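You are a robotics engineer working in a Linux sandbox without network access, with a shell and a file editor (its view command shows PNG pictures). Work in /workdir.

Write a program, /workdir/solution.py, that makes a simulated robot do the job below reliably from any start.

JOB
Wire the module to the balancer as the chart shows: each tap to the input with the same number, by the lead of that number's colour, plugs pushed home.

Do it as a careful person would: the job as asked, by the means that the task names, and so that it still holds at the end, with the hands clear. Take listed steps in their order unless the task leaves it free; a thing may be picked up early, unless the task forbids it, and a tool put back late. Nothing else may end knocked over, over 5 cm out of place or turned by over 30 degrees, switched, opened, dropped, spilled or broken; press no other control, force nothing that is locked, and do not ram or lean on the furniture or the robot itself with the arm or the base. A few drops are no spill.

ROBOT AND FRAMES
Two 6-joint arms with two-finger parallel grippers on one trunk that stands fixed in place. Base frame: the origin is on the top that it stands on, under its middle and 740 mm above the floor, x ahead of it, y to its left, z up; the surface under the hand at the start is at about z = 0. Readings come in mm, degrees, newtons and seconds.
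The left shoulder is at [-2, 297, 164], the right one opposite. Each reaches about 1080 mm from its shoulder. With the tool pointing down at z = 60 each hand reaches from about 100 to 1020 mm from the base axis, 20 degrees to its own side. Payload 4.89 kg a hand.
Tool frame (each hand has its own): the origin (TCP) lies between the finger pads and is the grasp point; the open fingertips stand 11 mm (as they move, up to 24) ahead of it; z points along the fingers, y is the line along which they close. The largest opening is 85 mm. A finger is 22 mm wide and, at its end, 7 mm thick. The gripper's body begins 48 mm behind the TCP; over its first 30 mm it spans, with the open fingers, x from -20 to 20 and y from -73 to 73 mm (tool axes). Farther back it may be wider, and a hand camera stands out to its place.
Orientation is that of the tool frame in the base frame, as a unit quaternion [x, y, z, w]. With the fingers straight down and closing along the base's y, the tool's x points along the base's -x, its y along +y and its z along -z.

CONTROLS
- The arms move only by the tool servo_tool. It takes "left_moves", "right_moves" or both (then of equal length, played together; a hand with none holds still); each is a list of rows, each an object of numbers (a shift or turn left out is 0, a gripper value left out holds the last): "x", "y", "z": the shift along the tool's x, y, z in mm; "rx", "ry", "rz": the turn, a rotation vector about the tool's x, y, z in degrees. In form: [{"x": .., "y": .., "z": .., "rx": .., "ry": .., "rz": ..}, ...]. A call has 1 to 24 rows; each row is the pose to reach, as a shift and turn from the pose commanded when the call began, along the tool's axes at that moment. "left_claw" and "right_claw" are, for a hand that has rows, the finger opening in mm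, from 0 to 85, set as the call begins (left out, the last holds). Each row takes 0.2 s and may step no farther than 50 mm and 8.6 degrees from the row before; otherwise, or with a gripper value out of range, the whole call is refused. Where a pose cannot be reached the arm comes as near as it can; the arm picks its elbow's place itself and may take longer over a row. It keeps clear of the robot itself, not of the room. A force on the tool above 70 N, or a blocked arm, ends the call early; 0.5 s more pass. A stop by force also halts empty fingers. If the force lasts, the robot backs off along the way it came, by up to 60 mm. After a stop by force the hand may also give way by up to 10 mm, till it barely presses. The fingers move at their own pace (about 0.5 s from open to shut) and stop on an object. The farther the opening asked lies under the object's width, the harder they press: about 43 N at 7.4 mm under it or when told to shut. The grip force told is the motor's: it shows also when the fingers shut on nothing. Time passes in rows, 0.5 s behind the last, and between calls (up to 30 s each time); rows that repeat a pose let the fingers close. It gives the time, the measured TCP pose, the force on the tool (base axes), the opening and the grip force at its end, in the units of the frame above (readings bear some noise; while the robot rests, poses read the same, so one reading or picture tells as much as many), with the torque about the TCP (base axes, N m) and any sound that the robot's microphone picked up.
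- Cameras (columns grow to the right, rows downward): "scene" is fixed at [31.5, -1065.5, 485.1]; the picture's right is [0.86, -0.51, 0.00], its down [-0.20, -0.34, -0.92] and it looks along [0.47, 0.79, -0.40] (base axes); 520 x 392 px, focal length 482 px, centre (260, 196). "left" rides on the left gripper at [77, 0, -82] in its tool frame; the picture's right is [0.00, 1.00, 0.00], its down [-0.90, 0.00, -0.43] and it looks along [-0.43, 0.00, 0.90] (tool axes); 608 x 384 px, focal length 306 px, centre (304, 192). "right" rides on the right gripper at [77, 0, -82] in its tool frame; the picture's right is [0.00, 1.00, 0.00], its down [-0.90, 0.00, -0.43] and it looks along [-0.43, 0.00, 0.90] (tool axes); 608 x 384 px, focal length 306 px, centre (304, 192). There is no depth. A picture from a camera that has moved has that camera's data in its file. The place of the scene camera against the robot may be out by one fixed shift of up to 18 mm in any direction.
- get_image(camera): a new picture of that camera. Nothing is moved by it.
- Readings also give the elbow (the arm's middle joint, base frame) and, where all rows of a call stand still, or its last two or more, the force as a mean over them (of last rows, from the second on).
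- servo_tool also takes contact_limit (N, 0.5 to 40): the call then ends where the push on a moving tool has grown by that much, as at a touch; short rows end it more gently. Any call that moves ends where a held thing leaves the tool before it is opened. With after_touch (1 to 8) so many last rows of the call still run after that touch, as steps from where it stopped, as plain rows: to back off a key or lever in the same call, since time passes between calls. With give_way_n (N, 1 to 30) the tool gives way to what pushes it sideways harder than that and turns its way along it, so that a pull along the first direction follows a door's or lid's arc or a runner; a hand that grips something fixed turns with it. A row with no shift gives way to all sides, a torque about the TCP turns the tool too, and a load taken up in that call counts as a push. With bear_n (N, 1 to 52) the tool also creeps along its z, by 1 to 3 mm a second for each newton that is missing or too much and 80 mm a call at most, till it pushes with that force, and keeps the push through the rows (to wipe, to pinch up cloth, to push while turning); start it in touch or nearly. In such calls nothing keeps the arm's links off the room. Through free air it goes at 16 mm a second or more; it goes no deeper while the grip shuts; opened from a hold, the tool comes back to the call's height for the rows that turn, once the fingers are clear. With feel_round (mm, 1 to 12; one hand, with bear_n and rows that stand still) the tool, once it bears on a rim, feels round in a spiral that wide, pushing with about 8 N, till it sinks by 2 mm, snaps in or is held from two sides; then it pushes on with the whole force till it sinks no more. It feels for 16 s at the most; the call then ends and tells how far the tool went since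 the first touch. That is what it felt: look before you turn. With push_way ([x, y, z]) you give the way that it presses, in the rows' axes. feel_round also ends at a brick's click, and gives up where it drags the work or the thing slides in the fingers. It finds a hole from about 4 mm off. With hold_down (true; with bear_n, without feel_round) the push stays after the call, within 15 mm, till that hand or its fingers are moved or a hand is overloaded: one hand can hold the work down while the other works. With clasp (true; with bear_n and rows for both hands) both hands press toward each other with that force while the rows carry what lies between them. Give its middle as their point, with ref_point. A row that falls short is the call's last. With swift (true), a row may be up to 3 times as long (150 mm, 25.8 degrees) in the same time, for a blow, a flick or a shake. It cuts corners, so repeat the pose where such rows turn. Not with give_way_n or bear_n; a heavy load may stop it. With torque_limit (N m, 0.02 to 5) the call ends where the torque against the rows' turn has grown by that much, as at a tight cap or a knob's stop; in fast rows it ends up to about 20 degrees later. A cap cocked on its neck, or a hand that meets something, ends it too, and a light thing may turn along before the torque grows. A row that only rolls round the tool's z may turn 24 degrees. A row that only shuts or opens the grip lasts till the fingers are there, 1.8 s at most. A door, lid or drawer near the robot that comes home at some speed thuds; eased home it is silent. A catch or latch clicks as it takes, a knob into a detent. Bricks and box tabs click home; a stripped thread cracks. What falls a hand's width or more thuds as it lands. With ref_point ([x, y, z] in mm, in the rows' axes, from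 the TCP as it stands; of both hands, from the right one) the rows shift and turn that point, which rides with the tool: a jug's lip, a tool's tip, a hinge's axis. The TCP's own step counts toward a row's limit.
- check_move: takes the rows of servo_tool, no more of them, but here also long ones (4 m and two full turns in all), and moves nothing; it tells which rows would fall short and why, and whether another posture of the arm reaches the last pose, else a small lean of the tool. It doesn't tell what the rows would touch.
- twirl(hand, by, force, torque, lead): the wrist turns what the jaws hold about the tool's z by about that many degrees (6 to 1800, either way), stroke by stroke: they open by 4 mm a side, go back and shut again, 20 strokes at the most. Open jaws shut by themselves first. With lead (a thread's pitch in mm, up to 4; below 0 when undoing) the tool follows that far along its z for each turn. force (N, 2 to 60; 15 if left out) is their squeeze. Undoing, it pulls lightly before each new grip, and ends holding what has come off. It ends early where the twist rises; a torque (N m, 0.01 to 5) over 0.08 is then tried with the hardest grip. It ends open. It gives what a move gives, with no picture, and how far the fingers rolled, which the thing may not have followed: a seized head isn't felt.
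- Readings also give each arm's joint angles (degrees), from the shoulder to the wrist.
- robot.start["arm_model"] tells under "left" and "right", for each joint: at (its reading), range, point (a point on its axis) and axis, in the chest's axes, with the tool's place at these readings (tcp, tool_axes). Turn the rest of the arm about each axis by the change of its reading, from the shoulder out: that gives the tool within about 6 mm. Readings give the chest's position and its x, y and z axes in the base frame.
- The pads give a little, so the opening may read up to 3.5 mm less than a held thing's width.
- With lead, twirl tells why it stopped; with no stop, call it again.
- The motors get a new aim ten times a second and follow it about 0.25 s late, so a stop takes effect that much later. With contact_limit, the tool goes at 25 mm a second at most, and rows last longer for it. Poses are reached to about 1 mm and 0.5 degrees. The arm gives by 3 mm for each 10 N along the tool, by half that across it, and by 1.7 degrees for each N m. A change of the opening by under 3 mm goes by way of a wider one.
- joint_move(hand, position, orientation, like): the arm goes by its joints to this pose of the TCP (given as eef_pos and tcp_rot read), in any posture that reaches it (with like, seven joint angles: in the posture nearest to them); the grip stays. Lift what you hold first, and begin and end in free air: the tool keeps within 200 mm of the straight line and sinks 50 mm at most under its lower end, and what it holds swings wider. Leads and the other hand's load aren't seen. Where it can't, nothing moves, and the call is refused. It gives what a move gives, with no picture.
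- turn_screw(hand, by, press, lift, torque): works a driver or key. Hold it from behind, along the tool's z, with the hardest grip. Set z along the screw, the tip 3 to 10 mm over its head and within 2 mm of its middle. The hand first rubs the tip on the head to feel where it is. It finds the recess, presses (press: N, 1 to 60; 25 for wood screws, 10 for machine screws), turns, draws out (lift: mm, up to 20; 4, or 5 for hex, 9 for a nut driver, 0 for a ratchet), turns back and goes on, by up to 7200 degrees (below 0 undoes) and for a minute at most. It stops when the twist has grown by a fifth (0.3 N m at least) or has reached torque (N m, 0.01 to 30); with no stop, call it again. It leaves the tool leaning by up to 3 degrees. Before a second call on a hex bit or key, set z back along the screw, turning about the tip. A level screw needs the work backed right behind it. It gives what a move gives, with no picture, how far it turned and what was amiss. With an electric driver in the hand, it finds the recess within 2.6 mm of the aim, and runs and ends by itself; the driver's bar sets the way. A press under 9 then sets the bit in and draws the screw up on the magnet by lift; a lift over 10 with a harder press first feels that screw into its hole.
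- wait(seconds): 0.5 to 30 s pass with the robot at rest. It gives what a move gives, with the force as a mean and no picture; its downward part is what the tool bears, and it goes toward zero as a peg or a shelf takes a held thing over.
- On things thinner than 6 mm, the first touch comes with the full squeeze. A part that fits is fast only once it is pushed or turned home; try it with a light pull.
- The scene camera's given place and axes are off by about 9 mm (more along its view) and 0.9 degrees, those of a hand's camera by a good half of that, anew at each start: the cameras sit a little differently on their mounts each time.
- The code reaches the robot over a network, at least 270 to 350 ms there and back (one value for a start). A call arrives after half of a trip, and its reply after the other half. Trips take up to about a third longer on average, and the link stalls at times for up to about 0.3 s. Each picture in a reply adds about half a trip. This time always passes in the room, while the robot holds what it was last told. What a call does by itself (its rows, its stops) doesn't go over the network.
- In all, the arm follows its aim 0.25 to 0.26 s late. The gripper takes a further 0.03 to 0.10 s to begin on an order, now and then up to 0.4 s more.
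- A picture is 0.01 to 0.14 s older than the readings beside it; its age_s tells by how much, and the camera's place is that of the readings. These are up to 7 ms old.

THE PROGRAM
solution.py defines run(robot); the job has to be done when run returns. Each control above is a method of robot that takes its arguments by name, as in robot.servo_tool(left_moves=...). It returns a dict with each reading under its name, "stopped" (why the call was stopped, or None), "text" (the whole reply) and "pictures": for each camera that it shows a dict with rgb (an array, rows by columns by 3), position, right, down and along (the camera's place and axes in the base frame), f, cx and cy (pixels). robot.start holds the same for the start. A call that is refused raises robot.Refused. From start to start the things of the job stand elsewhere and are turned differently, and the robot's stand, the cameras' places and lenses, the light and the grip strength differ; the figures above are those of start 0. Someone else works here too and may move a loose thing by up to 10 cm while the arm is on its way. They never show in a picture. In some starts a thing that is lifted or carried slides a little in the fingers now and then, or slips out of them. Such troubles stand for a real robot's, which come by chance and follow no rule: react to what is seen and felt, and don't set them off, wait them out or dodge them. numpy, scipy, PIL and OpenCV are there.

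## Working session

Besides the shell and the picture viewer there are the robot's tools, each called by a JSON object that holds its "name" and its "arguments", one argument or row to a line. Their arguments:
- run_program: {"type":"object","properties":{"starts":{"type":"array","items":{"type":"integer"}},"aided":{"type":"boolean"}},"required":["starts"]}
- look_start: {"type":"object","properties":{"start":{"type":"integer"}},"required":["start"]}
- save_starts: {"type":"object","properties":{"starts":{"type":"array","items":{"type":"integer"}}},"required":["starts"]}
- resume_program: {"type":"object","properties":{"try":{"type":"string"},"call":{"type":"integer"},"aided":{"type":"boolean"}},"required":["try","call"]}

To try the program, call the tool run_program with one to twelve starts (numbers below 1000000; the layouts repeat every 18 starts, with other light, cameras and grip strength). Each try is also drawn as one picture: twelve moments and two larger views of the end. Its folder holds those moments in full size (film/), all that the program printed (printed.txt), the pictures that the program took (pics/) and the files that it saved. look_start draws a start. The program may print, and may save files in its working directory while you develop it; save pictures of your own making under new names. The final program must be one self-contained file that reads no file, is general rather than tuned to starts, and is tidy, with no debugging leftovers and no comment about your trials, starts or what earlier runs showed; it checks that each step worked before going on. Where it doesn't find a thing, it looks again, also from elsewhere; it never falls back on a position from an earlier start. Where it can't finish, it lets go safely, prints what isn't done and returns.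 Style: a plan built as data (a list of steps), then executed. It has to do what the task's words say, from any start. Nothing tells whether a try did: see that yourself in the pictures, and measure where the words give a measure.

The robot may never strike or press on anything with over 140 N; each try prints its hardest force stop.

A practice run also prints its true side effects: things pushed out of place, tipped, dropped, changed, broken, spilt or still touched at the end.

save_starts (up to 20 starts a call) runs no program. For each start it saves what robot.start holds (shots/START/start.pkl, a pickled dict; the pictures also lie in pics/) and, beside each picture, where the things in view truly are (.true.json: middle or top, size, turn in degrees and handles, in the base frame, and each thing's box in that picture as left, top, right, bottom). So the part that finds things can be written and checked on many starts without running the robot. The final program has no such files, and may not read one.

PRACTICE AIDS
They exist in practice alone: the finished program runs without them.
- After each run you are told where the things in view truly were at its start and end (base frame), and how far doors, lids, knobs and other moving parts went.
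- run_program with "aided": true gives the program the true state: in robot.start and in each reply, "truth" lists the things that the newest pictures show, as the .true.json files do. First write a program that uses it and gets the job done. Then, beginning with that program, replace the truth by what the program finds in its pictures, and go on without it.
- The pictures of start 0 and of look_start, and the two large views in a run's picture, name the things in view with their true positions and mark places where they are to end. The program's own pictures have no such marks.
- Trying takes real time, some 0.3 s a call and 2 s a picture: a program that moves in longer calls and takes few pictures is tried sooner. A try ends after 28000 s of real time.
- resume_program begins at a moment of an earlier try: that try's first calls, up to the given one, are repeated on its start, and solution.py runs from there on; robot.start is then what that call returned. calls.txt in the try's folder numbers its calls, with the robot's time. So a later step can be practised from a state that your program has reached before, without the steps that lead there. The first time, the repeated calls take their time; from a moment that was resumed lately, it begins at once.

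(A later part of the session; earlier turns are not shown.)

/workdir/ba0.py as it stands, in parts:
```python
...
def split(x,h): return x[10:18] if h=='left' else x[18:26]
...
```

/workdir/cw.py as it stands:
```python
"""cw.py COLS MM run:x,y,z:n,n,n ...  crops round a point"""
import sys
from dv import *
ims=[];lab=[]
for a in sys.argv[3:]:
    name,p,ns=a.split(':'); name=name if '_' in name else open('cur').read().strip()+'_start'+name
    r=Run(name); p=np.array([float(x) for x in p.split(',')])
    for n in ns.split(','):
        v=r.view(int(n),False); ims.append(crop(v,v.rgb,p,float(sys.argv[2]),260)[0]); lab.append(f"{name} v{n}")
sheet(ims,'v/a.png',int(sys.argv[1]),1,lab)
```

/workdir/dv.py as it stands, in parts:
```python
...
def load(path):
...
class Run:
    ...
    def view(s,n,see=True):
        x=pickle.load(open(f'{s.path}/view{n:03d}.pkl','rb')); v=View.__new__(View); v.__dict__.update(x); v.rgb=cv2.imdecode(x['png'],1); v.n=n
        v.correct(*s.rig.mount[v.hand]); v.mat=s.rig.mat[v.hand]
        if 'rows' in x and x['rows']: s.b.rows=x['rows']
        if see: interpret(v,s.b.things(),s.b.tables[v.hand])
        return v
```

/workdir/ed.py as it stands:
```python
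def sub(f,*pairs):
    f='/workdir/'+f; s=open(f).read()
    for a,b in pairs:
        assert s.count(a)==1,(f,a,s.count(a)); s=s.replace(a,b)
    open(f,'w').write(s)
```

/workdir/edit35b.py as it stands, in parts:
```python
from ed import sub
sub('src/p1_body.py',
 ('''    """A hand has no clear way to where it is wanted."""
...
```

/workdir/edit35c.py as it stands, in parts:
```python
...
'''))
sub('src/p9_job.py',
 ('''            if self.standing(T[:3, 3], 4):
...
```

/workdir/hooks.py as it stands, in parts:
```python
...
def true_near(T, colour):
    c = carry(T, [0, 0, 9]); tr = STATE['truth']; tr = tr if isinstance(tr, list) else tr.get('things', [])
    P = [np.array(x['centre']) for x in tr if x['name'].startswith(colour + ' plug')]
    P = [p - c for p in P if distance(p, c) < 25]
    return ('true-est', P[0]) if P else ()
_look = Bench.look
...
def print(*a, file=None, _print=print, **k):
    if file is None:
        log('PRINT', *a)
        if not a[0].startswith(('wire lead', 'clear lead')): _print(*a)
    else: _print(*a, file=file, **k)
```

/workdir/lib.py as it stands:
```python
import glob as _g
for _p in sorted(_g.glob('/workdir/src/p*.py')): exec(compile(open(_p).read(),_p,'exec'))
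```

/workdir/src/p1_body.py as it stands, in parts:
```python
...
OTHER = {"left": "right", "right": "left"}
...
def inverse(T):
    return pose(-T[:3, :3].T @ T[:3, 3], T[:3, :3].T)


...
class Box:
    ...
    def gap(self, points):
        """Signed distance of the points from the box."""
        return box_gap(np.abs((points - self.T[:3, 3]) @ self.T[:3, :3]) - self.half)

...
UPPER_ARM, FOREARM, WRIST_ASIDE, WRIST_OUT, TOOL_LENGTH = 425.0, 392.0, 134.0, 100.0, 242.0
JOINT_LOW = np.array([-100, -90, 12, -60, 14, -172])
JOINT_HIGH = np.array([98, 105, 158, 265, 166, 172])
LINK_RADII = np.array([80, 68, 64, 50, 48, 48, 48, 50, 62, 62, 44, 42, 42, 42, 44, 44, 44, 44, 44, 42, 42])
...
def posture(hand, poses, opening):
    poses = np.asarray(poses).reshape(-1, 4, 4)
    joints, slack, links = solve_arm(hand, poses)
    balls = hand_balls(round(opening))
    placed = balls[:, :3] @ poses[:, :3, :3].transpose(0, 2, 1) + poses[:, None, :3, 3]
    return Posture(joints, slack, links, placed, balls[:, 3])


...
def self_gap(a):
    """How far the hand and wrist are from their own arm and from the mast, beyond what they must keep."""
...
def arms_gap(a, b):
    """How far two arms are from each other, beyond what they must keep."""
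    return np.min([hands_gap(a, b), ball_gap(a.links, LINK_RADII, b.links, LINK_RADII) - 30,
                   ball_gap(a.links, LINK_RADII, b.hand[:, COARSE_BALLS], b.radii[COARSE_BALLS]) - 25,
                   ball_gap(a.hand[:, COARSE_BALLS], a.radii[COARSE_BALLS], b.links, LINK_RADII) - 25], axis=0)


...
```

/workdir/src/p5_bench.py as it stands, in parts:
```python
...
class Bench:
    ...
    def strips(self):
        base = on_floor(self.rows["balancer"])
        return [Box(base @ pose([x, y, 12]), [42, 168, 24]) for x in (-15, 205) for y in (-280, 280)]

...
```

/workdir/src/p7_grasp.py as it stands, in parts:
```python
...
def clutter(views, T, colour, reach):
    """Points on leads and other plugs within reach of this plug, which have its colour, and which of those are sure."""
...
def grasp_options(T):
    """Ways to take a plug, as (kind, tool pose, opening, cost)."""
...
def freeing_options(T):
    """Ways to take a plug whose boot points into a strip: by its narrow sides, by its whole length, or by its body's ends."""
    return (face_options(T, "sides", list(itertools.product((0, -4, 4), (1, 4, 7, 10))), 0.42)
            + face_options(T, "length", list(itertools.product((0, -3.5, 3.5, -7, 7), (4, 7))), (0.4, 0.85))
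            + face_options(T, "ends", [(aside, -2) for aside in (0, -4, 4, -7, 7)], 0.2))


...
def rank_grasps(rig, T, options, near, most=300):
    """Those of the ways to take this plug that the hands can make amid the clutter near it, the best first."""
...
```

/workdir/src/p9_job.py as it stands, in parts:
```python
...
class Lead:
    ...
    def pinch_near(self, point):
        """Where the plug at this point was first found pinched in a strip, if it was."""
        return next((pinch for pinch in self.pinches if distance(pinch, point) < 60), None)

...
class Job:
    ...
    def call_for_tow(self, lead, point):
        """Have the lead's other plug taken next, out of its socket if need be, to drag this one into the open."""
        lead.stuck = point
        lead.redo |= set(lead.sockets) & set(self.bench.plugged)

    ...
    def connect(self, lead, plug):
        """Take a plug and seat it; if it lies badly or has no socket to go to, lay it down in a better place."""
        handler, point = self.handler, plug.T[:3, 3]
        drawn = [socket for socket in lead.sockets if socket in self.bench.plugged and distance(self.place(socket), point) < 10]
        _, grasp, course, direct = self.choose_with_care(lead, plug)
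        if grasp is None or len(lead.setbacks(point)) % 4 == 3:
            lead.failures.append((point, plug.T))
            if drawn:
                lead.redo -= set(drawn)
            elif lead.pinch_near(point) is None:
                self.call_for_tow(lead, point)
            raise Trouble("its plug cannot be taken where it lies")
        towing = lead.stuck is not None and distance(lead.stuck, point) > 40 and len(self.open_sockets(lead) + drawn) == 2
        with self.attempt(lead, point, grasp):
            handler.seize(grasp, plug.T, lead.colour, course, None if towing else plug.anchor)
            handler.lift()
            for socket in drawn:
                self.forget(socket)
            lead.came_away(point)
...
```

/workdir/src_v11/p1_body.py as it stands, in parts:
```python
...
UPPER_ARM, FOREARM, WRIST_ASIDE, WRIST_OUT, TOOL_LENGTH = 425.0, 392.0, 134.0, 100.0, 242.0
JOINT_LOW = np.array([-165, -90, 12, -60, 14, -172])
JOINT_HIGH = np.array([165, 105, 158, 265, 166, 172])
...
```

```bash
cd /workdir && python3 - <<'E'
from ed import sub
sub('src/p1_body.py', ("JOINT_LOW = np.array([-100,", "JOINT_LOW = np.array([-165,"))
sub('src/p9_job.py', ("            elif lead.pinch_near(point) is None:\n", "            elif grasp is None or lead.pinch_near(point) is None:\n"),
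 ("        lead.stuck = point\n", "        lead.stuck, lead.caught = point, []\n"))
E
python3 build.py && (python3 fake.py 9 11 > v/f0.txt 2>&1 & python3 fake.py 10 12 > v/f1.txt 2>&1; wait; cut -c1-200 v/f0.txt v/f1.txt | uniq -c | tail -40)
cat > t56.py <<'E'
from dv import *
import sys
np.set_printoptions(precision=1, suppress=True, linewidth=200)
for s,col,lo,hi in ((59,'white',2300,2700),(56,'yellow',0,9999),(57,'yellow',0,9999)):
    import re
    print('==',s)
    n=0
    for l in open(f'runs/034_start{s}/log.txt'):
        t=int(l.split('#')[0])
        if lo<t<hi and (f'fit {col}' in l): last=l; keep=True
        elif ' fit ' in l: keep=False; continue
        elif not (lo<t<hi): continue
        if locals().get('keep') and re.search(r'fit |seize|work_free|comes up|SLIP|left the|reach|TROUBLE in seize',l) and n<42:
            n+=1; print(re.sub(r'\s+',' ',l).split('true-est')[0][:150])
E
python3 t56.py | grep -v "comes up False" | cut -c1-140
```

```text
      1 --- seed 9 [225. -85.]
      1 219 slow ['free', 'put_down', 'travel'] left 3 [(array([ 454., -256.,  105.]), array([  0.,   0., -10.])), (array([ 130., -760.,  480.]), array([  0.,  -0., -10.]))]
      1 wire lead 7: its plug cannot be taken where it lies
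      1 All eight leads are wired.
      1 seed 9: ok 16 t 2312 pics 230 cpu 55 {'pin': 14, 'ends': 1, 'top': 4, 'length': 1, 'body': 2, 'lead': 2} {} {'travel': 15, 'park': 10, 'study': 11, 'choose': 11, 'connect': 34, 'free': 7, 'inspect': 4
      1 --- seed 11 [225.  -0.]
      1 1622 SHORT left [ 179. -308.  102.] -16.0 134.0 343.0 ['study', 'travel']
      1 1623 SHORT right [ 503. -235.  341.] -8.0 132.0 380.0 ['study', 'travel', 'park']
      1 All eight leads are wired.
      1 seed 11: ok 16 t 1978 pics 193 cpu 43 {'pin': 13, 'length': 1, 'top': 5, 'body': 1, 'lead': 1} {'SHORT': 2} {'travel': 11, 'park': 6, 'study': 9, 'choose': 9, 'connect': 29, 'inspect': 5, 'insert': 11
      1 --- seed 10 [ 275. -117.]
      2 wire lead 7: its plug cannot be taken where it lies
      1 All eight leads are wired.
      1 seed 10: ok 16 t 2397 pics 241 cpu 55 {'pin': 15, 'top': 5, 'body': 2, 'lead': 3} {} {'travel': 14, 'park': 8, 'study': 13, 'choose': 13, 'connect': 37, 'inspect': 6, 'insert': 11, 'meetings': 5, 'han
      1 --- seed 12 [275. 179.]
      1 wire lead 2: the fingers shut to 0 mm
      1 wire lead 2: its plug cannot be taken where it lies
      1 All eight leads are wired.
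      1 seed 12: ok 16 t 2209 pics 218 cpu 55 {'pin': 16, 'top': 4, 'lead': 1, 'body': 1, 'length': 1} {} {'travel': 14, 'park': 5, 'study': 11, 'choose': 12, 'connect': 35, 'inspect': 7, 'insert': 12, 'meeti
== 59
2480#1206 fit white [224, 225, 226] [ 179.4 -261.2 16.6] q 0.55 lead 0.07 pin z 1.0 boot z -0.05 root -0.2 
2480#1206 seize lead right merit -6.76 open 19 slant 0.0 wound -65 -152 anchor [419.2 -80. 116. ] 
2524#1232 fit white [230, 231, 232] [ 178.9 -261. 15.7] q 0.46 lead 0.1 pin z 1.0 boot z -0.09 root -1.86 
2527#1234 fit white [230, 231, 232, 233] [ 179.4 -261.3 16.3] q 0.51 lead 0.1 pin z 1.0 boot z -0.05 root -0.58 
2527#1234 seize lead right merit -6.64 open 19 slant 0.0 wound -66 174 anchor [419.2 -80. 116. ] 
2574#1262 fit white [237, 238, 239] [ 178.9 -260.8 15.6] q 0.44 lead 0.11 pin z 1.0 boot z -0.08 root -1.87 
2577#1264 fit white [237, 238, 239, 240] [ 179.2 -261.4 16.3] q 0.49 lead 0.09 pin z 1.0 boot z -0.05 root -0.63 
2581#1266 fit white [237, 238, 239, 240, 241] [ 179.2 -261.4 16.3] q 0.52 lead 0.12 pin z 1.0 boot z -0.05 root -0.54 
2581#1266 seize lead right merit -7.47 open 19 slant 0.0 wound -69 -178 anchor [419.2 -80. 116. ] 
2625#1292 fit white [245, 246, 247] [ 178.9 -260.9 15.7] q 0.48 lead 0.2 pin z 1.0 boot z -0.09 root -1.85 
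2628#1294 fit white [245, 246, 247, 248] [ 179.3 -261.5 16.2] q 0.54 lead 0.11 pin z 1.0 boot z -0.05 root -0.63 
2654#1308 fit white [252, 253, 254] [ 178.7 -260.7 15.9] q 0.44 lead 0.11 pin z 1.0 boot z -0.09 root -1.64 
2658#1310 fit white [252, 253, 254, 255] [ 179.1 -261.2 16.3] q 0.49 lead 0.11 pin z 1.0 boot z -0.06 root -0.73 
2661#1312 fit white [252, 253, 254, 255, 256] [ 179.4 -261.4 16.3] q 0.53 lead 0.15 pin z 1.0 boot z -0.05 root -0.49 
2661#1312 seize lead right merit -7.23 open 19 slant 0.0 wound -66 176 anchor [419.2 -80. 116. ] 
== 56
2831#1267 fit yellow [306, 307, 308] [ 228.9 -471.8 14.6] q 0.71 lead 0.06 pin z -0.21 boot z 0.16 root -7.08 
2831#1267 seize lead right merit -6.66 open 19 slant 0.0 wound 0 -6 anchor None 
2867#1288 fit yellow [311, 312, 313] [ 228.9 -471.6 13.3] q 0.73 lead 0.05 pin z -0.2 boot z 0.1 root -7.21 
2867#1288 seize lead right merit -8.19 open 13 slant 0.0 wound -5 1 anchor None 
2902#1309 fit yellow [316, 317, 318] [ 529.9 -431.5 6.3] q 0.78 lead 0.07 pin z 0.03 boot z 0.04 root 44.6 
2902#1309 seize length right merit 18.39 open 58 slant 1.0 wound -11 9 anchor None 
2919#1315 comes up True w 50.1 
2952#1332 fit yellow [321, 322, 323] [ 568.7 -453.7 16.9] q 0.7 lead 0.12 pin z 0.84 boot z -0.55 root 84.52 
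2952#1332 seize lead right merit -7.4 open 19 slant 0.0 wound 7 -22 anchor None 
2990#1354 fit yellow [326, 327, 328] [ 563.3 -466.2 6.2] q 0.72 lead 0.05 pin z 0.01 boot z 0.05 root 79.61 
2990#1354 seize pin right merit 2.55 open 17 slant 0.0 wound 143 28 anchor None 
3148#1430 fit yellow [340, 341, 342] [ 229.1 -472.5 14.8] q 0.84 lead 0.05 pin z -0.45 boot z 0.15 root -7.53 
3148#1430 seize ends right merit 3.71 open 40 slant 26.58 wound -76 0 anchor [ 275.9 -215.9 71. ] 
3154#1431 . r [ 233.2 -512.1 102. ] F [0.1, 0.1, -1.2] w 40.2 right hand out of reach, approached as far as the arm can: row 10 (row 10: the
3155#1432 . r [ 230. -509.4 104.5] F [0.8, 0.1, -0.6] w 40.2 right hand out of reach, approached as far as the arm can: row 2 (row 2: the ar
3156#1433 . r [ 230. -509.4 104.4] F [0.1, 0.7, -0.1] w 40.2 right hand out of reach, approached as far as the arm can: row 1 (row 1: the ar
3156#1433 TROUBLE in seize : the right hand finds no clear way 
3173#1444 fit yellow [345, 346, 347] [ 229. -471.9 14.6] q 0.87 lead 0.06 pin z -0.38 boot z 0.12 root -7.44 
3173#1444 seize ends right merit 4.06 open 40 slant 22.59 wound -75 1 anchor [ 275.9 -215.9 71. ] 
3178#1445 . r [ 232.9 -508.9 97.1] F [1.2, 0.2, 0.1] w 39.5 right hand out of reach, approached as far as the arm can: row 10 (row 10: the a
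3180#1446 . r [ 230.7 -507.6 105.1] F [-0.6, 0.4, 0.9] w 39.5 right hand out of reach, approached as far as the arm can: row 3 (row 3: the a
3181#1447 . r [ 230.7 -507.6 105.1] F [0.2, -0.4, -0.3] w 39.5 right hand out of reach, approached as far as the arm can: row 1 (row 1: the 
3181#1447 TROUBLE in seize : the right hand finds no clear way 
3194#1458 fit yellow [350, 351, 352] [ 228.9 -472.2 14.7] q 0.89 lead 0.09 pin z -0.43 boot z 0.13 root -7.32 
3194#1458 seize ends right merit 3.9 open 40 slant 25.7 wound -75 1 anchor [ 275.9 -215.9 71. ] 
3199#1459 . r [ 233.4 -516.5 95.6] F [0.3, 0.3, -0.6] w 39.8 right hand out of reach, approached as far as the arm can: row 8 (row 8: the ar
== 57
2343#1093 fit yellow [236, 237, 238] [ 227.1 -248. 11.9] q 0.76 lead 0.03 pin z 0.27 boot z 0.17 root -0.26 
2343#1093 seize length right merit 11.39 open 58 slant 15.66 wound 4 -30 anchor None 
2367#1105 work_free [-17.7 17.7 6. ] [0. 0. 1.] 0 True 49.8 F [-3. -4.3 3.3] 
2374#1107 . r [ 252. -262.2 63.2] F [0.3, -0.3, 0.0] w 39.9 heard: thud stopped in row 7 (right hand): the held thing left the tool 
2396#1120 fit yellow [241, 242, 243] [ 223.6 -253.1 21.4] q 0.8 lead 0.03 pin z 0.22 boot z -0.15 root -0.48 
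2396#1120 seize length right merit 18.5 open 58 slant 12.98 wound 8 -5 anchor None 
2425#1133 work_free [-18. 18.8 11.6] [0.9 0. 0.4] 0 True 50.1 F [2.5 2.3 5.2] 
2429#1135 . r [ 229.4 -256.1 44.7] F [-2.3, 1.2, 0.4] w 40.0 stopped in row 10 (right hand): the held thing left the tool 
2446#1148 fit yellow [246, 247, 248] [ 521.8 -221.9 11. ] q 0.61 lead 0.11 pin z -0.3 boot z -0.07 root 37.25 
2446#1148 seize ends right merit -12.35 open 40 slant 21.04 wound -19 3 anchor None 
2465#1157 TROUBLE in seize : the fingers shut to 22.3 mm 
2482#1169 fit yellow [252, 253, 254] [ 515.8 -221.3 10.6] q 0.61 lead 0.08 pin z -0.26 boot z -0.11 root 32.09 
2482#1169 seize ends right merit -13.88 open 40 slant 19.3 wound -37 1 anchor None 
2496#1176 . r [ 530.8 -221.1 33.4] F [0.3, -0.2, -0.6] w 32.3 stopped in row 1 (right hand): the held thing left the tool 
2496#1176 work_free [20. 72.9 0.6] [0. 0. 1.] 0 True 32.3 F [ 0.3 -0.2 -0.6] 
2507#1178 comes up True w 32.8 
2539#1193 fit yellow [257, 258, 259] [ 402.2 -263. 12.7] q 0.78 lead 0.08 pin z -0.34 boot z -0.01 root 61.19 
2539#1193 seize lead right merit -6.57 open 19 slant 0.0 wound 92 -35 anchor None 
2584#1214 fit yellow [262, 263, 264] [ 344.3 -282.8 10.7] q 0.69 lead 0.03 pin z -0.27 boot z -0.06 root 50.34 
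2584#1214 seize body right merit -5.89 open 25 slant 3.24 wound 78 -43 anchor None 
2631#1236 fit yellow [267, 268, 269] [ 333.1 -362. 10.6] q 0.79 lead 0.08 pin z -0.29 boot z -0.09 root 37.81 
2631#1236 seize lead right merit -6.7 open 19 slant 0.0 wound 100 -48 anchor None 
2679#1257 fit yellow [272, 273, 274] [ 365.4 -226. 6.7] q 0.72 lead 0.04 pin z 0.01 boot z -0.23 root 65.38 
2679#1257 seize pin right merit -10.88 open 11 slant 12.01 wound 9 -46 anchor None 
2697#1266 TROUBLE in seize : the fingers shut to 0.0 mm 
2714#1277 fit yellow [278, 279, 280] [ 367.9 -226.8 6.5] q 0.76 lead 0.03 pin z 0.03 boot z -0.1 root 67.03 
2714#1277 seize pin right merit -13.68 open 11 slant 11.99 wound 2 -41 anchor None 
2742#1286 TROUBLE in seize : the fingers shut to 0.2 mm 
2770#1299 fit yellow [284, 285, 286] [ 221.6 -252.6 22.3] q 0.75 lead 0.06 pin z 0.26 boot z -0.23 root 2.01 
2770#1299 seize pin right merit 2.63 open 17 slant 14.79 wound -21 24 anchor None 
2790#1308 . r [ 220.1 -278. 74.7] F [0.1, 0.4, 0.2] w 0.1 heard: thud stopped in row 5 (right hand): the held thing left the tool 
2808#1321 fit yellow [289, 290, 291] [ 368.4 -225.2 7.1] q 0.73 lead 0.05 pin z 0.01 boot z -0.33 root 68.36 
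2808#1321 seize lead right merit -6.57 open 19 slant 0.0 wound -65 0 anchor None 
2829#1330 TROUBLE in seize : the fingers shut to 0.1 mm 
2848#1341 fit yellow [295, 296, 297] [ 222. -265. 22.6] q 0.76 lead 0.04 pin z -0.18 boot z -0.15 root -0.14 
2871#1353 fit yellow [300, 301, 302] [ 368.5 -224.3 6.4] q 0.76 lead 0.04 pin z 0.03 boot z -0.07 root 67.7 
2897#1364 fit yellow [305, 306, 307] [ 222.1 -265.3 22.6] q 0.76 lead 0.03 pin z -0.19 boot z -0.15 root -0.13 
```

```bash
cd /workdir && cat > t57.py <<'E'
from dv import *
np.set_printoptions(precision=1, suppress=True, linewidth=200)
for d in sorted(glob.glob('runs/03[34]_start*/reach.pkl')):
    f=open(d,'rb'); last=-99
    while True:
        try: x=pickle.load(f)
        except EOFError: break
        if x['t']-last<8: continue
        last=x['t']
        txt=[t for t in x['text'] if 'reach' in t][0]; h=txt.split()[0]
        p=posture(h,x['at'][h],x['w'][h]); o=posture(OTHER[h],x['at'][OTHER[h]],x['w'][OTHER[h]])
        print(d[5:16],int(x['t']),h[0],x['at'][h][:3,3],p.joints[0].round(),'slack',p.slack.round(),'self',self_gap(p).round(),'arms',arms_gap(p,o).round(),txt[58:135].split(': ',2)[-1])
r=Run('034_start59')
f=[f for f in r.fits if f['what']=='fit' and 233 in f['views']][-1]; T=f['T']; views=[r.view(n) for n in f['views']]
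near=clutter(views,T,'white',60); strip=min(r.b.strips(),key=lambda s:s.gap(T[:3,3]))
print(inverse(strip.T)@T, r.b.rows)
from collections import Counter
o=freeing_options(T); print(Counter(x[0] for x in o)); print(Counter((g.kind,g.hand) for g in rank_grasps(r.rig,T,o,near)))
o=grasp_options(T); print(Counter(x[0] for x in o)); print(Counter((g.kind,g.hand) for g in rank_grasps(r.rig,T,o,near)))
E
python3 t57.py | cut -c1-210; python3 cw.py 4 70 59:179,-261,16:230,231,232,233 56:229,-472,15:340,341,342,345
```

```text
033_start10 840 r [193.1 146.4 100.9] [ 79.  25. 110. 143. 130.  80.] slack [192.] self [25.] arms [48.] the arm would meet the robot's body; short by 9.0 mm and 4.0 d
033_start10 2929 l [  7.2 360.  297.7] [ 18. -41. 128.  29. 105.  93.] slack [54.] self [11.] arms [282.] the arm would meet the robot's body; short by 45.0 mm and 9.0 d
033_start11 592 l [327.  170.9 166.6] [ 54.   0. 144. 156. 147.  80.] slack [143.] self [95.] arms [63.] the arm would meet the robot's body; short by 32.0 mm and 5.0 d
033_start13 2893 l [ 260.9 -372.5  289. ] [60. 40. 48. 94. 69. 16.] slack [362.] self [151.] arms [5.] the arm would meet the other arm; short by 6.0 mm and 0.0 deg
033_start13 2996 r [ 359.8 -335.   167.1] [-27.  18. 112.  53.  71.  70.] slack [311.] self [126.] arms [4.] the arm would meet the other arm; short by 9.0 mm and 4.0 degr
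033_start15 953 r [137.7  91.6 194.8] [ 81.   8. 111. 124. 123.  38.] slack [168.] self [31.] arms [37.] the arm would meet the robot's body; short by 37.0 mm and 6.
033_start19 545 l [ 189.2 -338.1  156.3] [ 79.  36.  86. 150. 118. -80.] slack [193.] self [94.] arms [-0.] the arm would meet the other arm; short by 8.0 mm and 1.0 deg
033_start23 386 l [ 180.1 -268.6   51.9] [  70.   40.   79.  112.   93. -143.] slack [277.] self [107.] arms [-21.] the arm would meet the other arm; short by 4.0 mm and 7.0 degre
033_start23 416 l [ 179.3 -267.2   66.3] [  70.   39.   78.  111.   93. -143.] slack [278.] self [110.] arms [-26.] the arm would meet the other arm; short by 4.0 mm and 0.0 degre
033_start23 425 l [ 178.7 -266.8   75.2] [  70.   38.   78.  110.   93. -143.] slack [277.] self [111.] arms [-29.] the arm would meet the other arm; short by 15.0 mm and 0.0 degr
033_start23 808 l [ -30.6 -124.5  165.3] [ 87.  17.  96. 102.  93. 124.] slack [114.] self [24.] arms [102.] the arm would meet the robot's body; short by 38.0 mm and 3.0 d
033_start6/ 127 l [202.6 578.4 152.7] [-103.  -41.  142.   82.   80.   25.] slack [83.] self [6.] arms [279.] the arm would meet the robot's body; short by 5.0 mm and 6.0 de
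033_start6/ 406 l [288.  400.3  84.7] [-55. -33. 151.  94.  75. -86.] slack [75.] self [20.] arms [310.] the arm would meet the robot's body; short by 12.0 mm and 0.0 d
033_start6/ 431 l [278.7 405.8 103.8] [-52. -32. 146.  90.  79. 107.] slack [102.] self [35.] arms [314.] the arm would meet the robot's body; short by 10.0 mm and 8.0 d
033_start6/ 462 l [287.3 402.1  84.4] [-56. -33. 151.  94.  75. -84.] slack [74.] self [19.] arms [311.] the arm would meet the robot's body; short by 9.0 mm and 0.0 de
033_start6/ 877 l [196.5 542.7  79.6] [-84. -25. 147.  96.  92. -82.] slack [110.] self [31.] arms [361.] the arm would meet the robot's body; short by 7.0 mm and 7.0 de
033_start6/ 887 l [199.3 523.9  44.4] [-88. -24. 153. 101.  89. -90.] slack [49.] self [21.] arms [369.] the arm would meet the robot's body; short by 3.0 mm and 0.0 de
033_start6/ 895 l [199.3 524.   44.4] [-88. -24. 153. 101.  89. -90.] slack [49.] self [22.] arms [370.] the arm would meet the robot's body; short by 38.0 mm and 0.0 d
033_start6/ 904 l [199.7 524.7  46.3] [-88. -24. 153. 101.  89. -90.] slack [52.] self [22.] arms [369.] the arm would meet the robot's body; short by 38.0 mm and 0.0 d
033_start6/ 912 l [199.7 524.7  46.3] [-88. -24. 153. 101.  89. -90.] slack [52.] self [22.] arms [369.] the arm would meet the robot's body; short by 39.0 mm and 0.0 d
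033_start6/ 921 l [199.7 524.7  46.3] [-88. -24. 153. 101.  89. -90.] slack [52.] self [22.] arms [369.] the arm would meet the robot's body; short by 35.0 mm and 0.0 d
033_start6/ 929 l [199.7 524.7  46.3] [-88. -24. 153. 101.  89. -90.] slack [52.] self [22.] arms [369.] the arm would meet the robot's body; short by 39.0 mm and 0.0 d
033_start6/ 938 l [199.7 524.7  46.3] [-88. -24. 153. 101.  89. -90.] slack [52.] self [22.] arms [369.] the arm would meet the robot's body; short by 38.0 mm and 0.0 d
033_start6/ 946 l [199.7 524.7  46.3] [-88. -24. 153. 101.  89. -90.] slack [52.] self [22.] arms [369.] the arm would meet the robot's body; short by 38.0 mm and 0.0 d
033_start6/ 955 l [199.7 524.7  46.3] [-88. -24. 153. 101.  89. -90.] slack [52.] self [22.] arms [369.] the arm would meet the robot's body; short by 39.0 mm and 0.0 d
033_start6/ 963 l [199.7 524.7  46.3] [-88. -24. 153. 101.  89. -90.] slack [52.] self [22.] arms [369.] the arm would meet the robot's body; short by 39.0 mm and 0.0 d
033_start6/ 972 l [199.7 524.7  46.3] [-88. -24. 153. 101.  89. -90.] slack [52.] self [22.] arms [369.] the arm would meet the robot's body; short by 39.0 mm and 0.0 d
033_start6/ 980 l [199.7 524.7  46.3] [-88. -24. 153. 101.  89. -90.] slack [52.] self [22.] arms [369.] the arm would meet the robot's body; short by 40.0 mm and 0.0 d
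033_start6/ 989 l [199.7 524.7  46.3] [-88. -24. 153. 101.  89. -90.] slack [52.] self [22.] arms [369.] the arm would meet the robot's body; short by 39.0 mm and 0.0 d
033_start6/ 997 l [199.7 524.7  46.3] [-88. -24. 153. 101.  89. -90.] slack [52.] self [22.] arms [369.] the arm would meet the robot's body; short by 39.0 mm and 0.0 d
033_start6/ 1005 l [199.7 524.7  46.3] [-88. -24. 153. 101.  89. -90.] slack [52.] self [22.] arms [369.] the arm would meet the robot's body; short by 36.0 mm and 0.0 d
033_start6/ 1014 l [199.7 524.7  46.3] [-88. -24. 153. 101.  89. -90.] slack [52.] self [22.] arms [369.] the arm would meet the robot's body; short by 38.0 mm and 0.0 d
033_start6/ 1023 l [199.7 524.7  46.3] [-88. -24. 153. 101.  89. -90.] slack [52.] self [22.] arms [369.] the arm would meet the robot's body; short by 40.0 mm and 0.0 d
033_start6/ 1031 l [199.7 524.7  46.3] [-88. -24. 153. 101.  89. -90.] slack [52.] self [22.] arms [369.] the arm would meet the robot's body; short by 38.0 mm and 0.0 d
033_start6/ 1040 l [199.7 524.7  46.3] [-88. -24. 153. 101.  89. -90.] slack [52.] self [22.] arms [369.] the arm would meet the robot's body; short by 39.0 mm and 0.0 d
033_start6/ 1048 l [199.7 524.7  46.3] [-88. -24. 153. 101.  89. -90.] slack [52.] self [22.] arms [369.] the arm would meet the robot's body; short by 38.0 mm and 0.0 d
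033_start6/ 1057 l [199.7 524.7  46.3] [-88. -24. 153. 101.  89. -90.] slack [52.] self [22.] arms [369.] the arm would meet the robot's body; short by 39.0 mm and 0.0 d
033_start6/ 1065 l [199.7 524.7  46.3] [-88. -24. 153. 101.  89. -90.] slack [52.] self [22.] arms [369.] the arm would meet the robot's body; short by 38.0 mm and 0.0 d
033_start6/ 1074 l [199.7 524.7  46.3] [-88. -24. 153. 101.  89. -90.] slack [52.] self [22.] arms [369.] the arm would meet the robot's body; short by 39.0 mm and 0.0 d
033_start6/ 1082 l [199.7 524.7  46.3] [-88. -24. 153. 101.  89. -90.] slack [52.] self [22.] arms [369.] the arm would meet the robot's body; short by 35.0 mm and 0.0 d
033_start6/ 1091 l [199.7 524.7  46.3] [-88. -24. 153. 101.  89. -90.] slack [52.] self [22.] arms [369.] the arm would meet the robot's body; short by 36.0 mm and 0.0 d
033_start6/ 1100 l [199.7 524.7  46.3] [-88. -24. 153. 101.  89. -90.] slack [52.] self [22.] arms [369.] the arm would meet the robot's body; short by 35.0 mm and 0.0 d
033_start6/ 1108 l [199.7 524.7  46.3] [-88. -24. 153. 101.  89. -90.] slack [52.] self [22.] arms [369.] the arm would meet the robot's body; short by 40.0 mm and 0.0 d
033_start6/ 1118 l [182.1 532.9  74. ] [-88. -28. 150.  95.  94. -95.] slack [84.] self [25.] arms [343.] the arm would meet the robot's body; short by 21.0 mm and 4.0 d
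033_start7/ 469 r [  14.2 -406.5  491.6] [ 37. -33.  99.   2. 113.  49.] slack [59.] self [29.] arms [219.] the arm would meet the robot's body; short by 35.0 mm and 5.
033_start7/ 748 l [259.4 383.1  91.9] [-31. -50. 155. 105.  90.  59.] slack [28.] self [14.] arms [307.] the arm would meet the robot's body; short by 8.0 mm and 0.0 de
033_start7/ 1239 r [ 189.9 -268.5  110.1] [  9. -43. 149.  99.  91. -63.] slack [70.] self [16.] arms [312.] the arm would meet the robot's body; short by 4.0 mm and 3.0 d
033_start7/ 1982 l [  41.5 -159.4  188.6] [ 81.   7. 119. 154.  95.  -2.] slack [175.] self [26.] arms [47.] the arm would meet the robot's body; short by 23.0 mm and 5.0 d
034_start54 625 r [ 241.2 -259.5  180.2] [  57.  -26.  153.  128.  146. -135.] slack [55.] self [52.] arms [104.] the arm would meet the robot's body; short by 15.0 mm and 13.0
034_start54 775 l [ 69.3  97.6 116.9] [ 79.   3. 122.  95. 110.  11.] slack [187.] self [28.] arms [154.] the arm would meet the robot's body; short by 10.0 mm and 7.0 d
034_start54 1115 r [ 223.2 -243.6  456. ] [ 70. -38. 122.  81. 160.  72.] slack [65.] self [84.] arms [23.] the arm would meet the robot's body; short by 3.0 mm and 3.0 d
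034_start54 2028 l [ 66.5 -13.8 180. ] [ 81.   5. 108.  97. 107.  -0.] slack [171.] self [17.] arms [102.] the arm would meet the robot's body; short by 28.0 mm and 8.0 d
034_start55 136 r [153.8 313.9  79.8] [ 66.  43.  71. 104.  70.  64.] slack [323.] self [124.] arms [5.] the arm would meet the robot's body; short by 17.0 mm and 0.0 
034_start55 526 l [-84.2 -57.2 566. ] [ 68. -16.  87.  84.  42. -16.] slack [216.] self [41.] arms [155.] the arm would meet the robot's body; short by 56.0 mm and 8.0
034_start55 708 r [ 17.2 146.3  74.3] [ 80.  20. 108. 128.  88. -10.] slack [183.] self [32.] arms [1.] the arm would meet the robot's body; short by 15.0 mm and 3.0 
034_start55 716 r [ 23.5 138.2  94.1] [ 80.  18. 109. 126.  90.  -6.] slack [182.] self [31.] arms [13.] the arm would meet the robot's body; short by 33.0 mm and 4.
034_start55 728 r [ 28.1 155.3 112.2] [ 78.  13. 121. 156.  87.  -8.] slack [195.] self [23.] arms [67.] the arm would meet the robot's body; short by 22.0 mm and 3.
034_start55 801 l [-110.2  -11.6  714.8] [ 65. -28.  94. 123.  32.  65.] slack [88.] self [55.] arms [235.] the arm would meet the robot's body; short by 28.0 mm and 3.0
034_start55 1516 l [ 215.2 -431.    43.4] [ 68.  65.  34.  92.  80. 149.] slack [217.] self [81.] arms [-4.] the arm would meet the other arm; short by 5.0 mm and 0.0 degre
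034_start55 1988 r [ 388.5 -336.    35.8] [-36.  -3. 149. 125.  58. -53.] slack [91.] self [74.] arms [436.] the arm can't take that pose from this posture; short by 0.0 m
034_start56 286 r [-114.8  133.1  216. ] [102.  27.  74.  77. 108. -39.] slack [-35.] self [8.] arms [41.] the arm would meet the robot's body; short by 34.0 mm and 10.0
034_start56 344 r [-417.3   53.5  746.8] [143.  24.  49. 152. 155. -78.] slack [-445.] self [28.] arms [356.] the arm would meet the robot's body; short by 26.0 mm and 1.
034_start56 352 r [-416.7   53.2  749.7] [143.  24.  48. 152. 155. -78.] slack [-445.] self [27.] arms [354.] the arm would meet the robot's body; short by 48.0 mm and 4.0 
034_start56 385 r [114.8 -57.8 503.6] [ 97. -21. 119. 126. 165. -60.] slack [9.] self [43.] arms [175.] the arm would meet the robot's body; short by 58.0 mm and 9.
034_start56 428 l [306.7 489.9 267.2] [  1. -11. 125.  63. 150.  63.] slack [163.] self [76.] arms [431.] the arm would meet the robot's body; short by 33.0 mm and 5.0 d
034_start56 3153 r [ 233.2 -512.1  102. ] [-76. -32. 146.  92.  87. -60.] slack [101.] self [24.] arms [325.] the arm would meet the robot's body; short by 3.0 mm and 5.0
034_start56 3178 r [ 232.9 -508.9   97.1] [-76. -37. 149.  94.  87. -54.] slack [84.] self [23.] arms [310.] the arm would meet the robot's body; short by 5.0 mm and 10.
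034_start56 3199 r [ 233.4 -516.5   95.6] [-72. -36. 149.  98.  89.  64.] slack [89.] self [22.] arms [318.] the arm would meet the robot's body; short by 6.0 mm and 9.0 d
034_start57 873 l [323.7 374.5 175.9] [-43. -16. 130.  72.  71.  20.] slack [184.] self [66.] arms [3.] the arm would meet the other arm; short by 10.0 mm and 0.0 degr
034_start59 543 l [-48.  -61.8 404.2] [ 59. -24. 125. 126.  32.  61.] slack [173.] self [26.] arms [58.] the arm would meet the robot's body; short by 4.0 mm and 1.0 de
034_start59 846 l [ 78.4  -9.4 171.1] [ 73. -11. 133. 140.  96. -12.] slack [211.] self [24.] arms [50.] the arm would meet the robot's body; short by 51.0 mm and 9.0 d
034_start59 1492 l [154.5 379.6 201.3] [ 10.  -5. 131.  52. 117. -23.] slack [176.] self [10.] arms [131.] the arm would meet the robot's body; short by 16.0 mm and 5.0
034_start59 2863 r [  8.7 123.  230.3] [ 77.  -2. 118. 138.  82.   6.] slack [206.] self [29.] arms [53.] the arm would meet the robot's body; short by 10.0 mm and 1.
034_start59 2901 r [ 24.3  93.1 665.3] [ 84.  -7.  66.  97. 101.  37.] slack [141.] self [104.] arms [143.] the arm would meet the robot's body; short by 33.0 mm and 3.0 
034_start59 2967 r [-78.9  17.4 637.5] [ 76.  -8.  59.  63.  64. -74.] slack [213.] self [53.] arms [188.] the arm would meet the robot's body; short by 41.0 mm and 12
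034_start61 288 l [ 24.6 -89.4 335. ] [ 77. -16. 133. 171.  86. -58.] slack [163.] self [40.] arms [81.] the arm would meet the robot's body; short by 45.0 mm and 5.0
034_start61 1213 l [ 26.8  20.1 155.5] [ 71. -12. 131. 122.  84. -80.] slack [220.] self [21.] arms [96.] the arm would meet the robot's body; short by 26.0 mm and 9.0 d
034_start61 1693 l [  90.2 -190.5  486.2] [ 82.   4. 114. 203. 110. 145.] slack [158.] self [25.] arms [78.] the arm would meet the robot's body; short by 14.0 mm and 2.0
034_start61 1708 l [155.4 -92.5 229.7] [ 81.   4. 120. 146. 128.  77.] slack [169.] self [33.] arms [48.] the arm would meet the robot's body; short by 37.0 mm and 5.0 d
034_start64 630 l [225.  160.4 855.8] [  70.  -21.   70.  113.  147. -146.] slack [65.] self [103.] arms [344.] the arm would meet the robot's body; short by 37.0 mm and 4.0
034_start64 742 r [-29.9  10.4 371.5] [  82.  -26.  118.  121.   86. -106.] slack [164.] self [26.] arms [176.] the arm would meet the robot's body; short by 18.0 mm and 5.0 
034_start64 1146 r [ 177.  -297.3  540.4] [ 79. -48. 111.  67. 158.  24.] slack [33.] self [35.] arms [133.] the arm would meet the robot's body; short by 43.0 mm and 6.
034_start64 1169 r [ -76.7 -258.2  228.5] [ 83. -12. 121.  55.  85. 109.] slack [148.] self [24.] arms [44.] the arm would meet the robot's body; short by 37.0 mm and 7.0 
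034_start64 1204 l [ 350.2 -324.4   87.9] [ 67.  78.   0.  53. 115. -43.] slack [-120.] self [43.] arms [118.] joint 3 at its end (1 is at the shoulder); short by 5.0 mm and 
034_start64 2002 l [314.3  99.  192.4] [ 64.   7. 133. 139. 158.  87.] slack [78.] self [88.] arms [41.] the arm would meet the robot's body; short by 15.0 mm and 6.0 d
034_start65 1689 r [-82.9  40.3 486.7] [ 69. -25. 108. 111.  47.  33.] slack [165.] self [32.] arms [151.] the arm would meet the robot's body; short by 53.0 mm and 7.0 
034_start67 562 l [-16.8 -66.  518.8] [ 81. -25. 112. 143.  86.   7.] slack [141.] self [49.] arms [108.] the arm would meet the robot's body; short by 26.0 mm and 4.0 d
034_start67 687 l [ 23.7 -36.6 183.2] [  71.  -10.  130.  133.   78. -103.] slack [228.] self [23.] arms [59.] the arm would meet the robot's body; short by 23.0 mm and 10.0 
034_start69 361 l [ -64.1 -161.9  325.4] [ 95.  16.  75.  86. 105.  80.] slack [28.] self [7.] arms [84.] the arm would meet the robot's body; short by 40.0 mm and 11.0 
034_start69 371 l [ -61.5 -161.6  325.5] [ 95.  16.  75.  86. 105.  80.] slack [31.] self [8.] arms [84.] the arm would meet the robot's body; short by 76.0 mm and 3.0 d
034_start69 558 r [242.6 -13.9 351.6] [ 77.  -5. 119. 122. 157.  74.] slack [87.] self [71.] arms [40.] the arm would meet the robot's body; short by 7.0 mm and 1.0
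034_start69 794 r [349.9  45.3 226. ] [ 65.  14. 113. 139. 145.  43.] slack [211.] self [104.] arms [19.] the arm would meet the robot's body; short by 28.0 mm and 10.0
034_start69 1363 r [-38.  111.8 255.3] [80. 12. 88. 84. 76. -9.] slack [183.] self [50.] arms [10.] the arm would meet the other arm; short by 5.0 mm and 1.0 degr
034_start71 250 l [ -1.3 -61.4 384. ] [  84.  -21.  125.  151.   95. -146.] slack [139.] self [37.] arms [89.] the arm would meet the robot's body; short by 9.0 mm and 3.0 
034_start71 423 r [-22.5 -48.9 480.7] [ 94. -27. 102. 101. 108. 141.] slack [42.] self [30.] arms [174.] the arm would meet the robot's body; short by 4.0 mm and 0.0
034_start71 471 r [165.7 -17.9 163. ] [ 78.  -2. 133. 142. 129.  56.] slack [204.] self [37.] arms [37.] the arm would meet the robot's body; short by 4.0 mm and 1.0
034_start71 558 r [161.8  49.1 180.6] [ 79.   4. 125. 143. 128.  67.] slack [185.] self [38.] arms [35.] the arm would meet the robot's body; short by 20.0 mm and 4.0 
034_start71 584 r [150.8  59.2 187.8] [ 80.   4. 124. 143. 126.  69.] slack [180.] self [37.] arms [14.] the arm would meet the robot's body; short by 35.0 mm and 8.0 
034_start71 613 r [177.9  25.6 189.9] [ 78.   2. 127. 143. 131.  75.] slack [196.] self [45.] arms [23.] the arm would meet the robot's body; short by 47.0 mm and 10.0
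034_start71 1155 l [283.5 180.2 177.7] [ 59.  -9. 146. 145. 146.  38.] slack [124.] self [93.] arms [36.] the arm would meet the robot's body; short by 6.0 mm and 2.0 de
034_start71 1224 l [-75.3 -75.2 802.2] [ 85. -17.  87. 160.  80. -47.] slack [120.] self [80.] arms [221.] the arm would meet the robot's body; short by 6.0 mm and 1.0 
034_start71 1274 l [374.1 321.3 439.3] [  30.  -20.  107.   76.  149. -116.] slack [173.] self [88.] arms [80.] the arm would meet the robot's body; short by 5.0 mm and 6.0 
034_start71 1324 l [-16.  -39.6 600.3] [ 89. -26. 111. 155. 101. 118.] slack [93.] self [47.] arms [186.] the arm would meet the robot's body; short by 41.0 mm and 10.
034_start71 2568 r [ 397.6 -491.1  234.6] [-44.  -5. 110.  71.  78. -11.] slack [284.] self [134.] arms [4.] the arm would meet the other arm; short by 65.0 mm and 9.0 deg
034_start71 2589 r [ 43.2  34.3 269.7] [ 75. -21. 136. 154.  90. 161.] slack [110.] self [52.] arms [41.] the arm would meet the robot's body; short by 12.0 mm and 2.
[[  0.9   0.5   0.  -30.7]
 [ -0.5   0.9  -0.  -29.9]
 [ -0.1   0.    1.    4.3]
 [  0.    0.    0.    1. ]] {'module': array([420.8,  28.5,  -0. ]), 'balancer': array([225.1,  48.5,   0. ])}
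Counter({'sides': 764})
Counter()
Counter({'top': 60, 'body': 28})
Counter()
```

View /workdir/v/a.png

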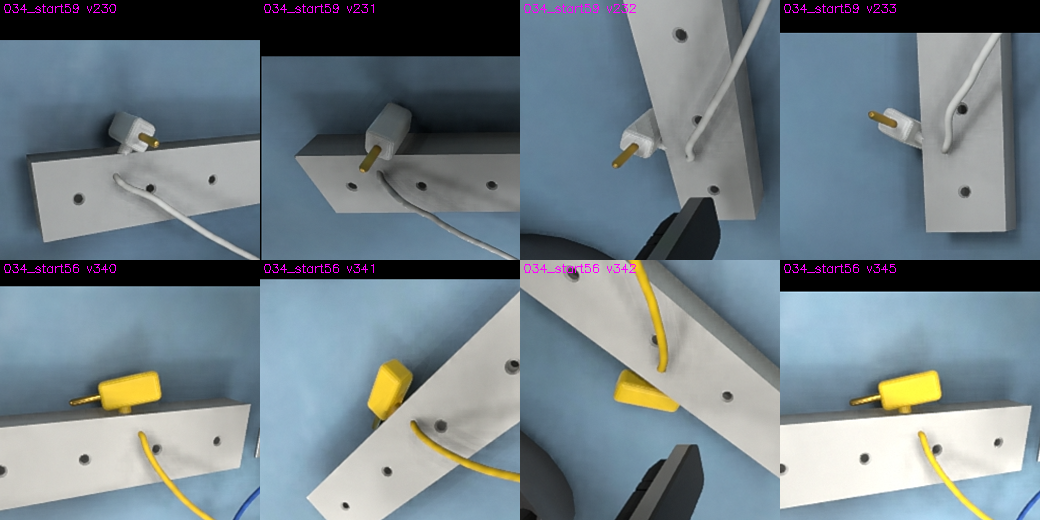

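```bash
cd /workdir; cat > t58.py <<'E'
from dv import *
from collections import Counter
np.set_printoptions(precision=0, suppress=True, linewidth=200)
def parts(a):
    ends = np.concatenate([a.hand[:, 3::6], a.hand[:, -7:], a.links[:, -6:]], axis=1)[0]
    radii = np.concatenate([a.radii[3::6], a.radii[-7:], LINK_RADII[-6:]])
    G=np.linalg.norm(ends[:,None]-a.links[0,:9],axis=2)-radii[:,None]-LINK_RADII[:9]
    return G
F=[];last=None
for d in sorted(glob.glob('runs/0[123]*_start*/reach.pkl')):
    f=open(d,'rb')
    while True:
        try: x=pickle.load(f)
        except EOFError: break
        txt=[t for t in x['text'] if 'reach' in t][0]; h=txt.split()[0]
        p=posture(h,x['at'][h],x['w'][h])
        if "robot's body" in txt and p.joints[0,0]<35 and all(np.abs(p.joints[0]-q.joints[0]).max()>6 for q in F): F.append(p)
for p in F[:40]:
    G=parts(p); i,j=np.unravel_index(G.argmin(),G.shape); print(p.joints[0],i-len(G),j,int(G.min()),end=' | ')
print()
ok=[]
for f in glob.glob('runs/034_start*/view*.pkl'):
    d=pickle.load(open(f,'rb')); h=d['hand']; G=parts(posture(h,d['tools'][h][0],d['tools'][h][1])); i,j=np.unravel_index(G.argmin(),G.shape); ok.append((int(G.min()),int(i-len(G)),int(j)))
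print(sorted(ok)[:50])
E
python3 t58.py
```

```text
[-60. -49. 158. 108.  90. -62.] -8 1 33 | [-80. -47. 155. 108.  90. 100.] -16 2 29 | [-19. -41. 146.  91. 104. -45.] -15 2 37 | [ 10. -43. 149.  99.  91. -65.] -15 2 37 | [ 18. -41. 128.  29. 105.  93.] -21 3 32 | [-103.  -41.  142.   82.   80.   25.] -18 2 27 | [-55. -33. 151.  94.  75. -86.] -16 2 41 | [-52. -32. 146.  90.  79. 107.] -14 2 57 | [-56. -32. 151.  95.  75.  98.] -14 2 43 | [-84. -25. 147.  96.  92. -82.] -16 2 53 | [-88. -24. 153. 101.  89. -90.] -13 2 43 | [-88. -28. 150.  95.  94. -95.] -13 2 47 | [-31. -50. 155. 105.  90.  59.] -8 2 44 | [  1. -11. 125.  63. 150.  63.] -8 1 160 | [-76. -32. 146.  92.  87. -60.] -15 2 46 | [-77. -32. 146.  89.  87. -71.] -15 2 38 | [-76. -37. 149.  94.  87. -54.] -15 2 45 | [-72. -36. 149.  98.  89.  64.] -16 2 43 | [ 10.  -5. 131.  52. 117. -23.] -21 1 32 | [  30.  -20.  107.   76.  149. -116.] -4 7 269 | 
[(22, -8, 2), (22, -8, 2), (22, -8, 2), (22, -8, 2), (25, -8, 1), (25, -8, 2), (25, -8, 2), (26, -8, 1), (26, -8, 2), (26, -8, 2), (26, -8, 2), (27, -8, 1), (27, -8, 2), (27, -8, 2), (28, -8, 2), (29, -8, 2), (29, -8, 2), (32, -8, 2), (32, -8, 2), (34, -8, 2), (34, -8, 2), (34, -8, 2), (34, -8, 2), (35, -8, 1), (35, -4, 3), (36, -8, 2), (36, -8, 2), (36, -8, 2), (36, -4, 3), (37, -8, 1), (37, -8, 2), (37, -8, 2), (37, -8, 2), (37, -4, 3), (38, -8, 2), (39, -8, 2), (41, -8, 2), (41, -4, 3), (42, -21, 2), (42, -18, 0), (42, -8, 2), (42, -8, 2), (42, -4, 3), (43, -8, 2), (43, -4, 3), (43, -4, 3), (44, -8, 2), (44, -8, 2), (44, -8, 2), (44, -4, 3)]
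```

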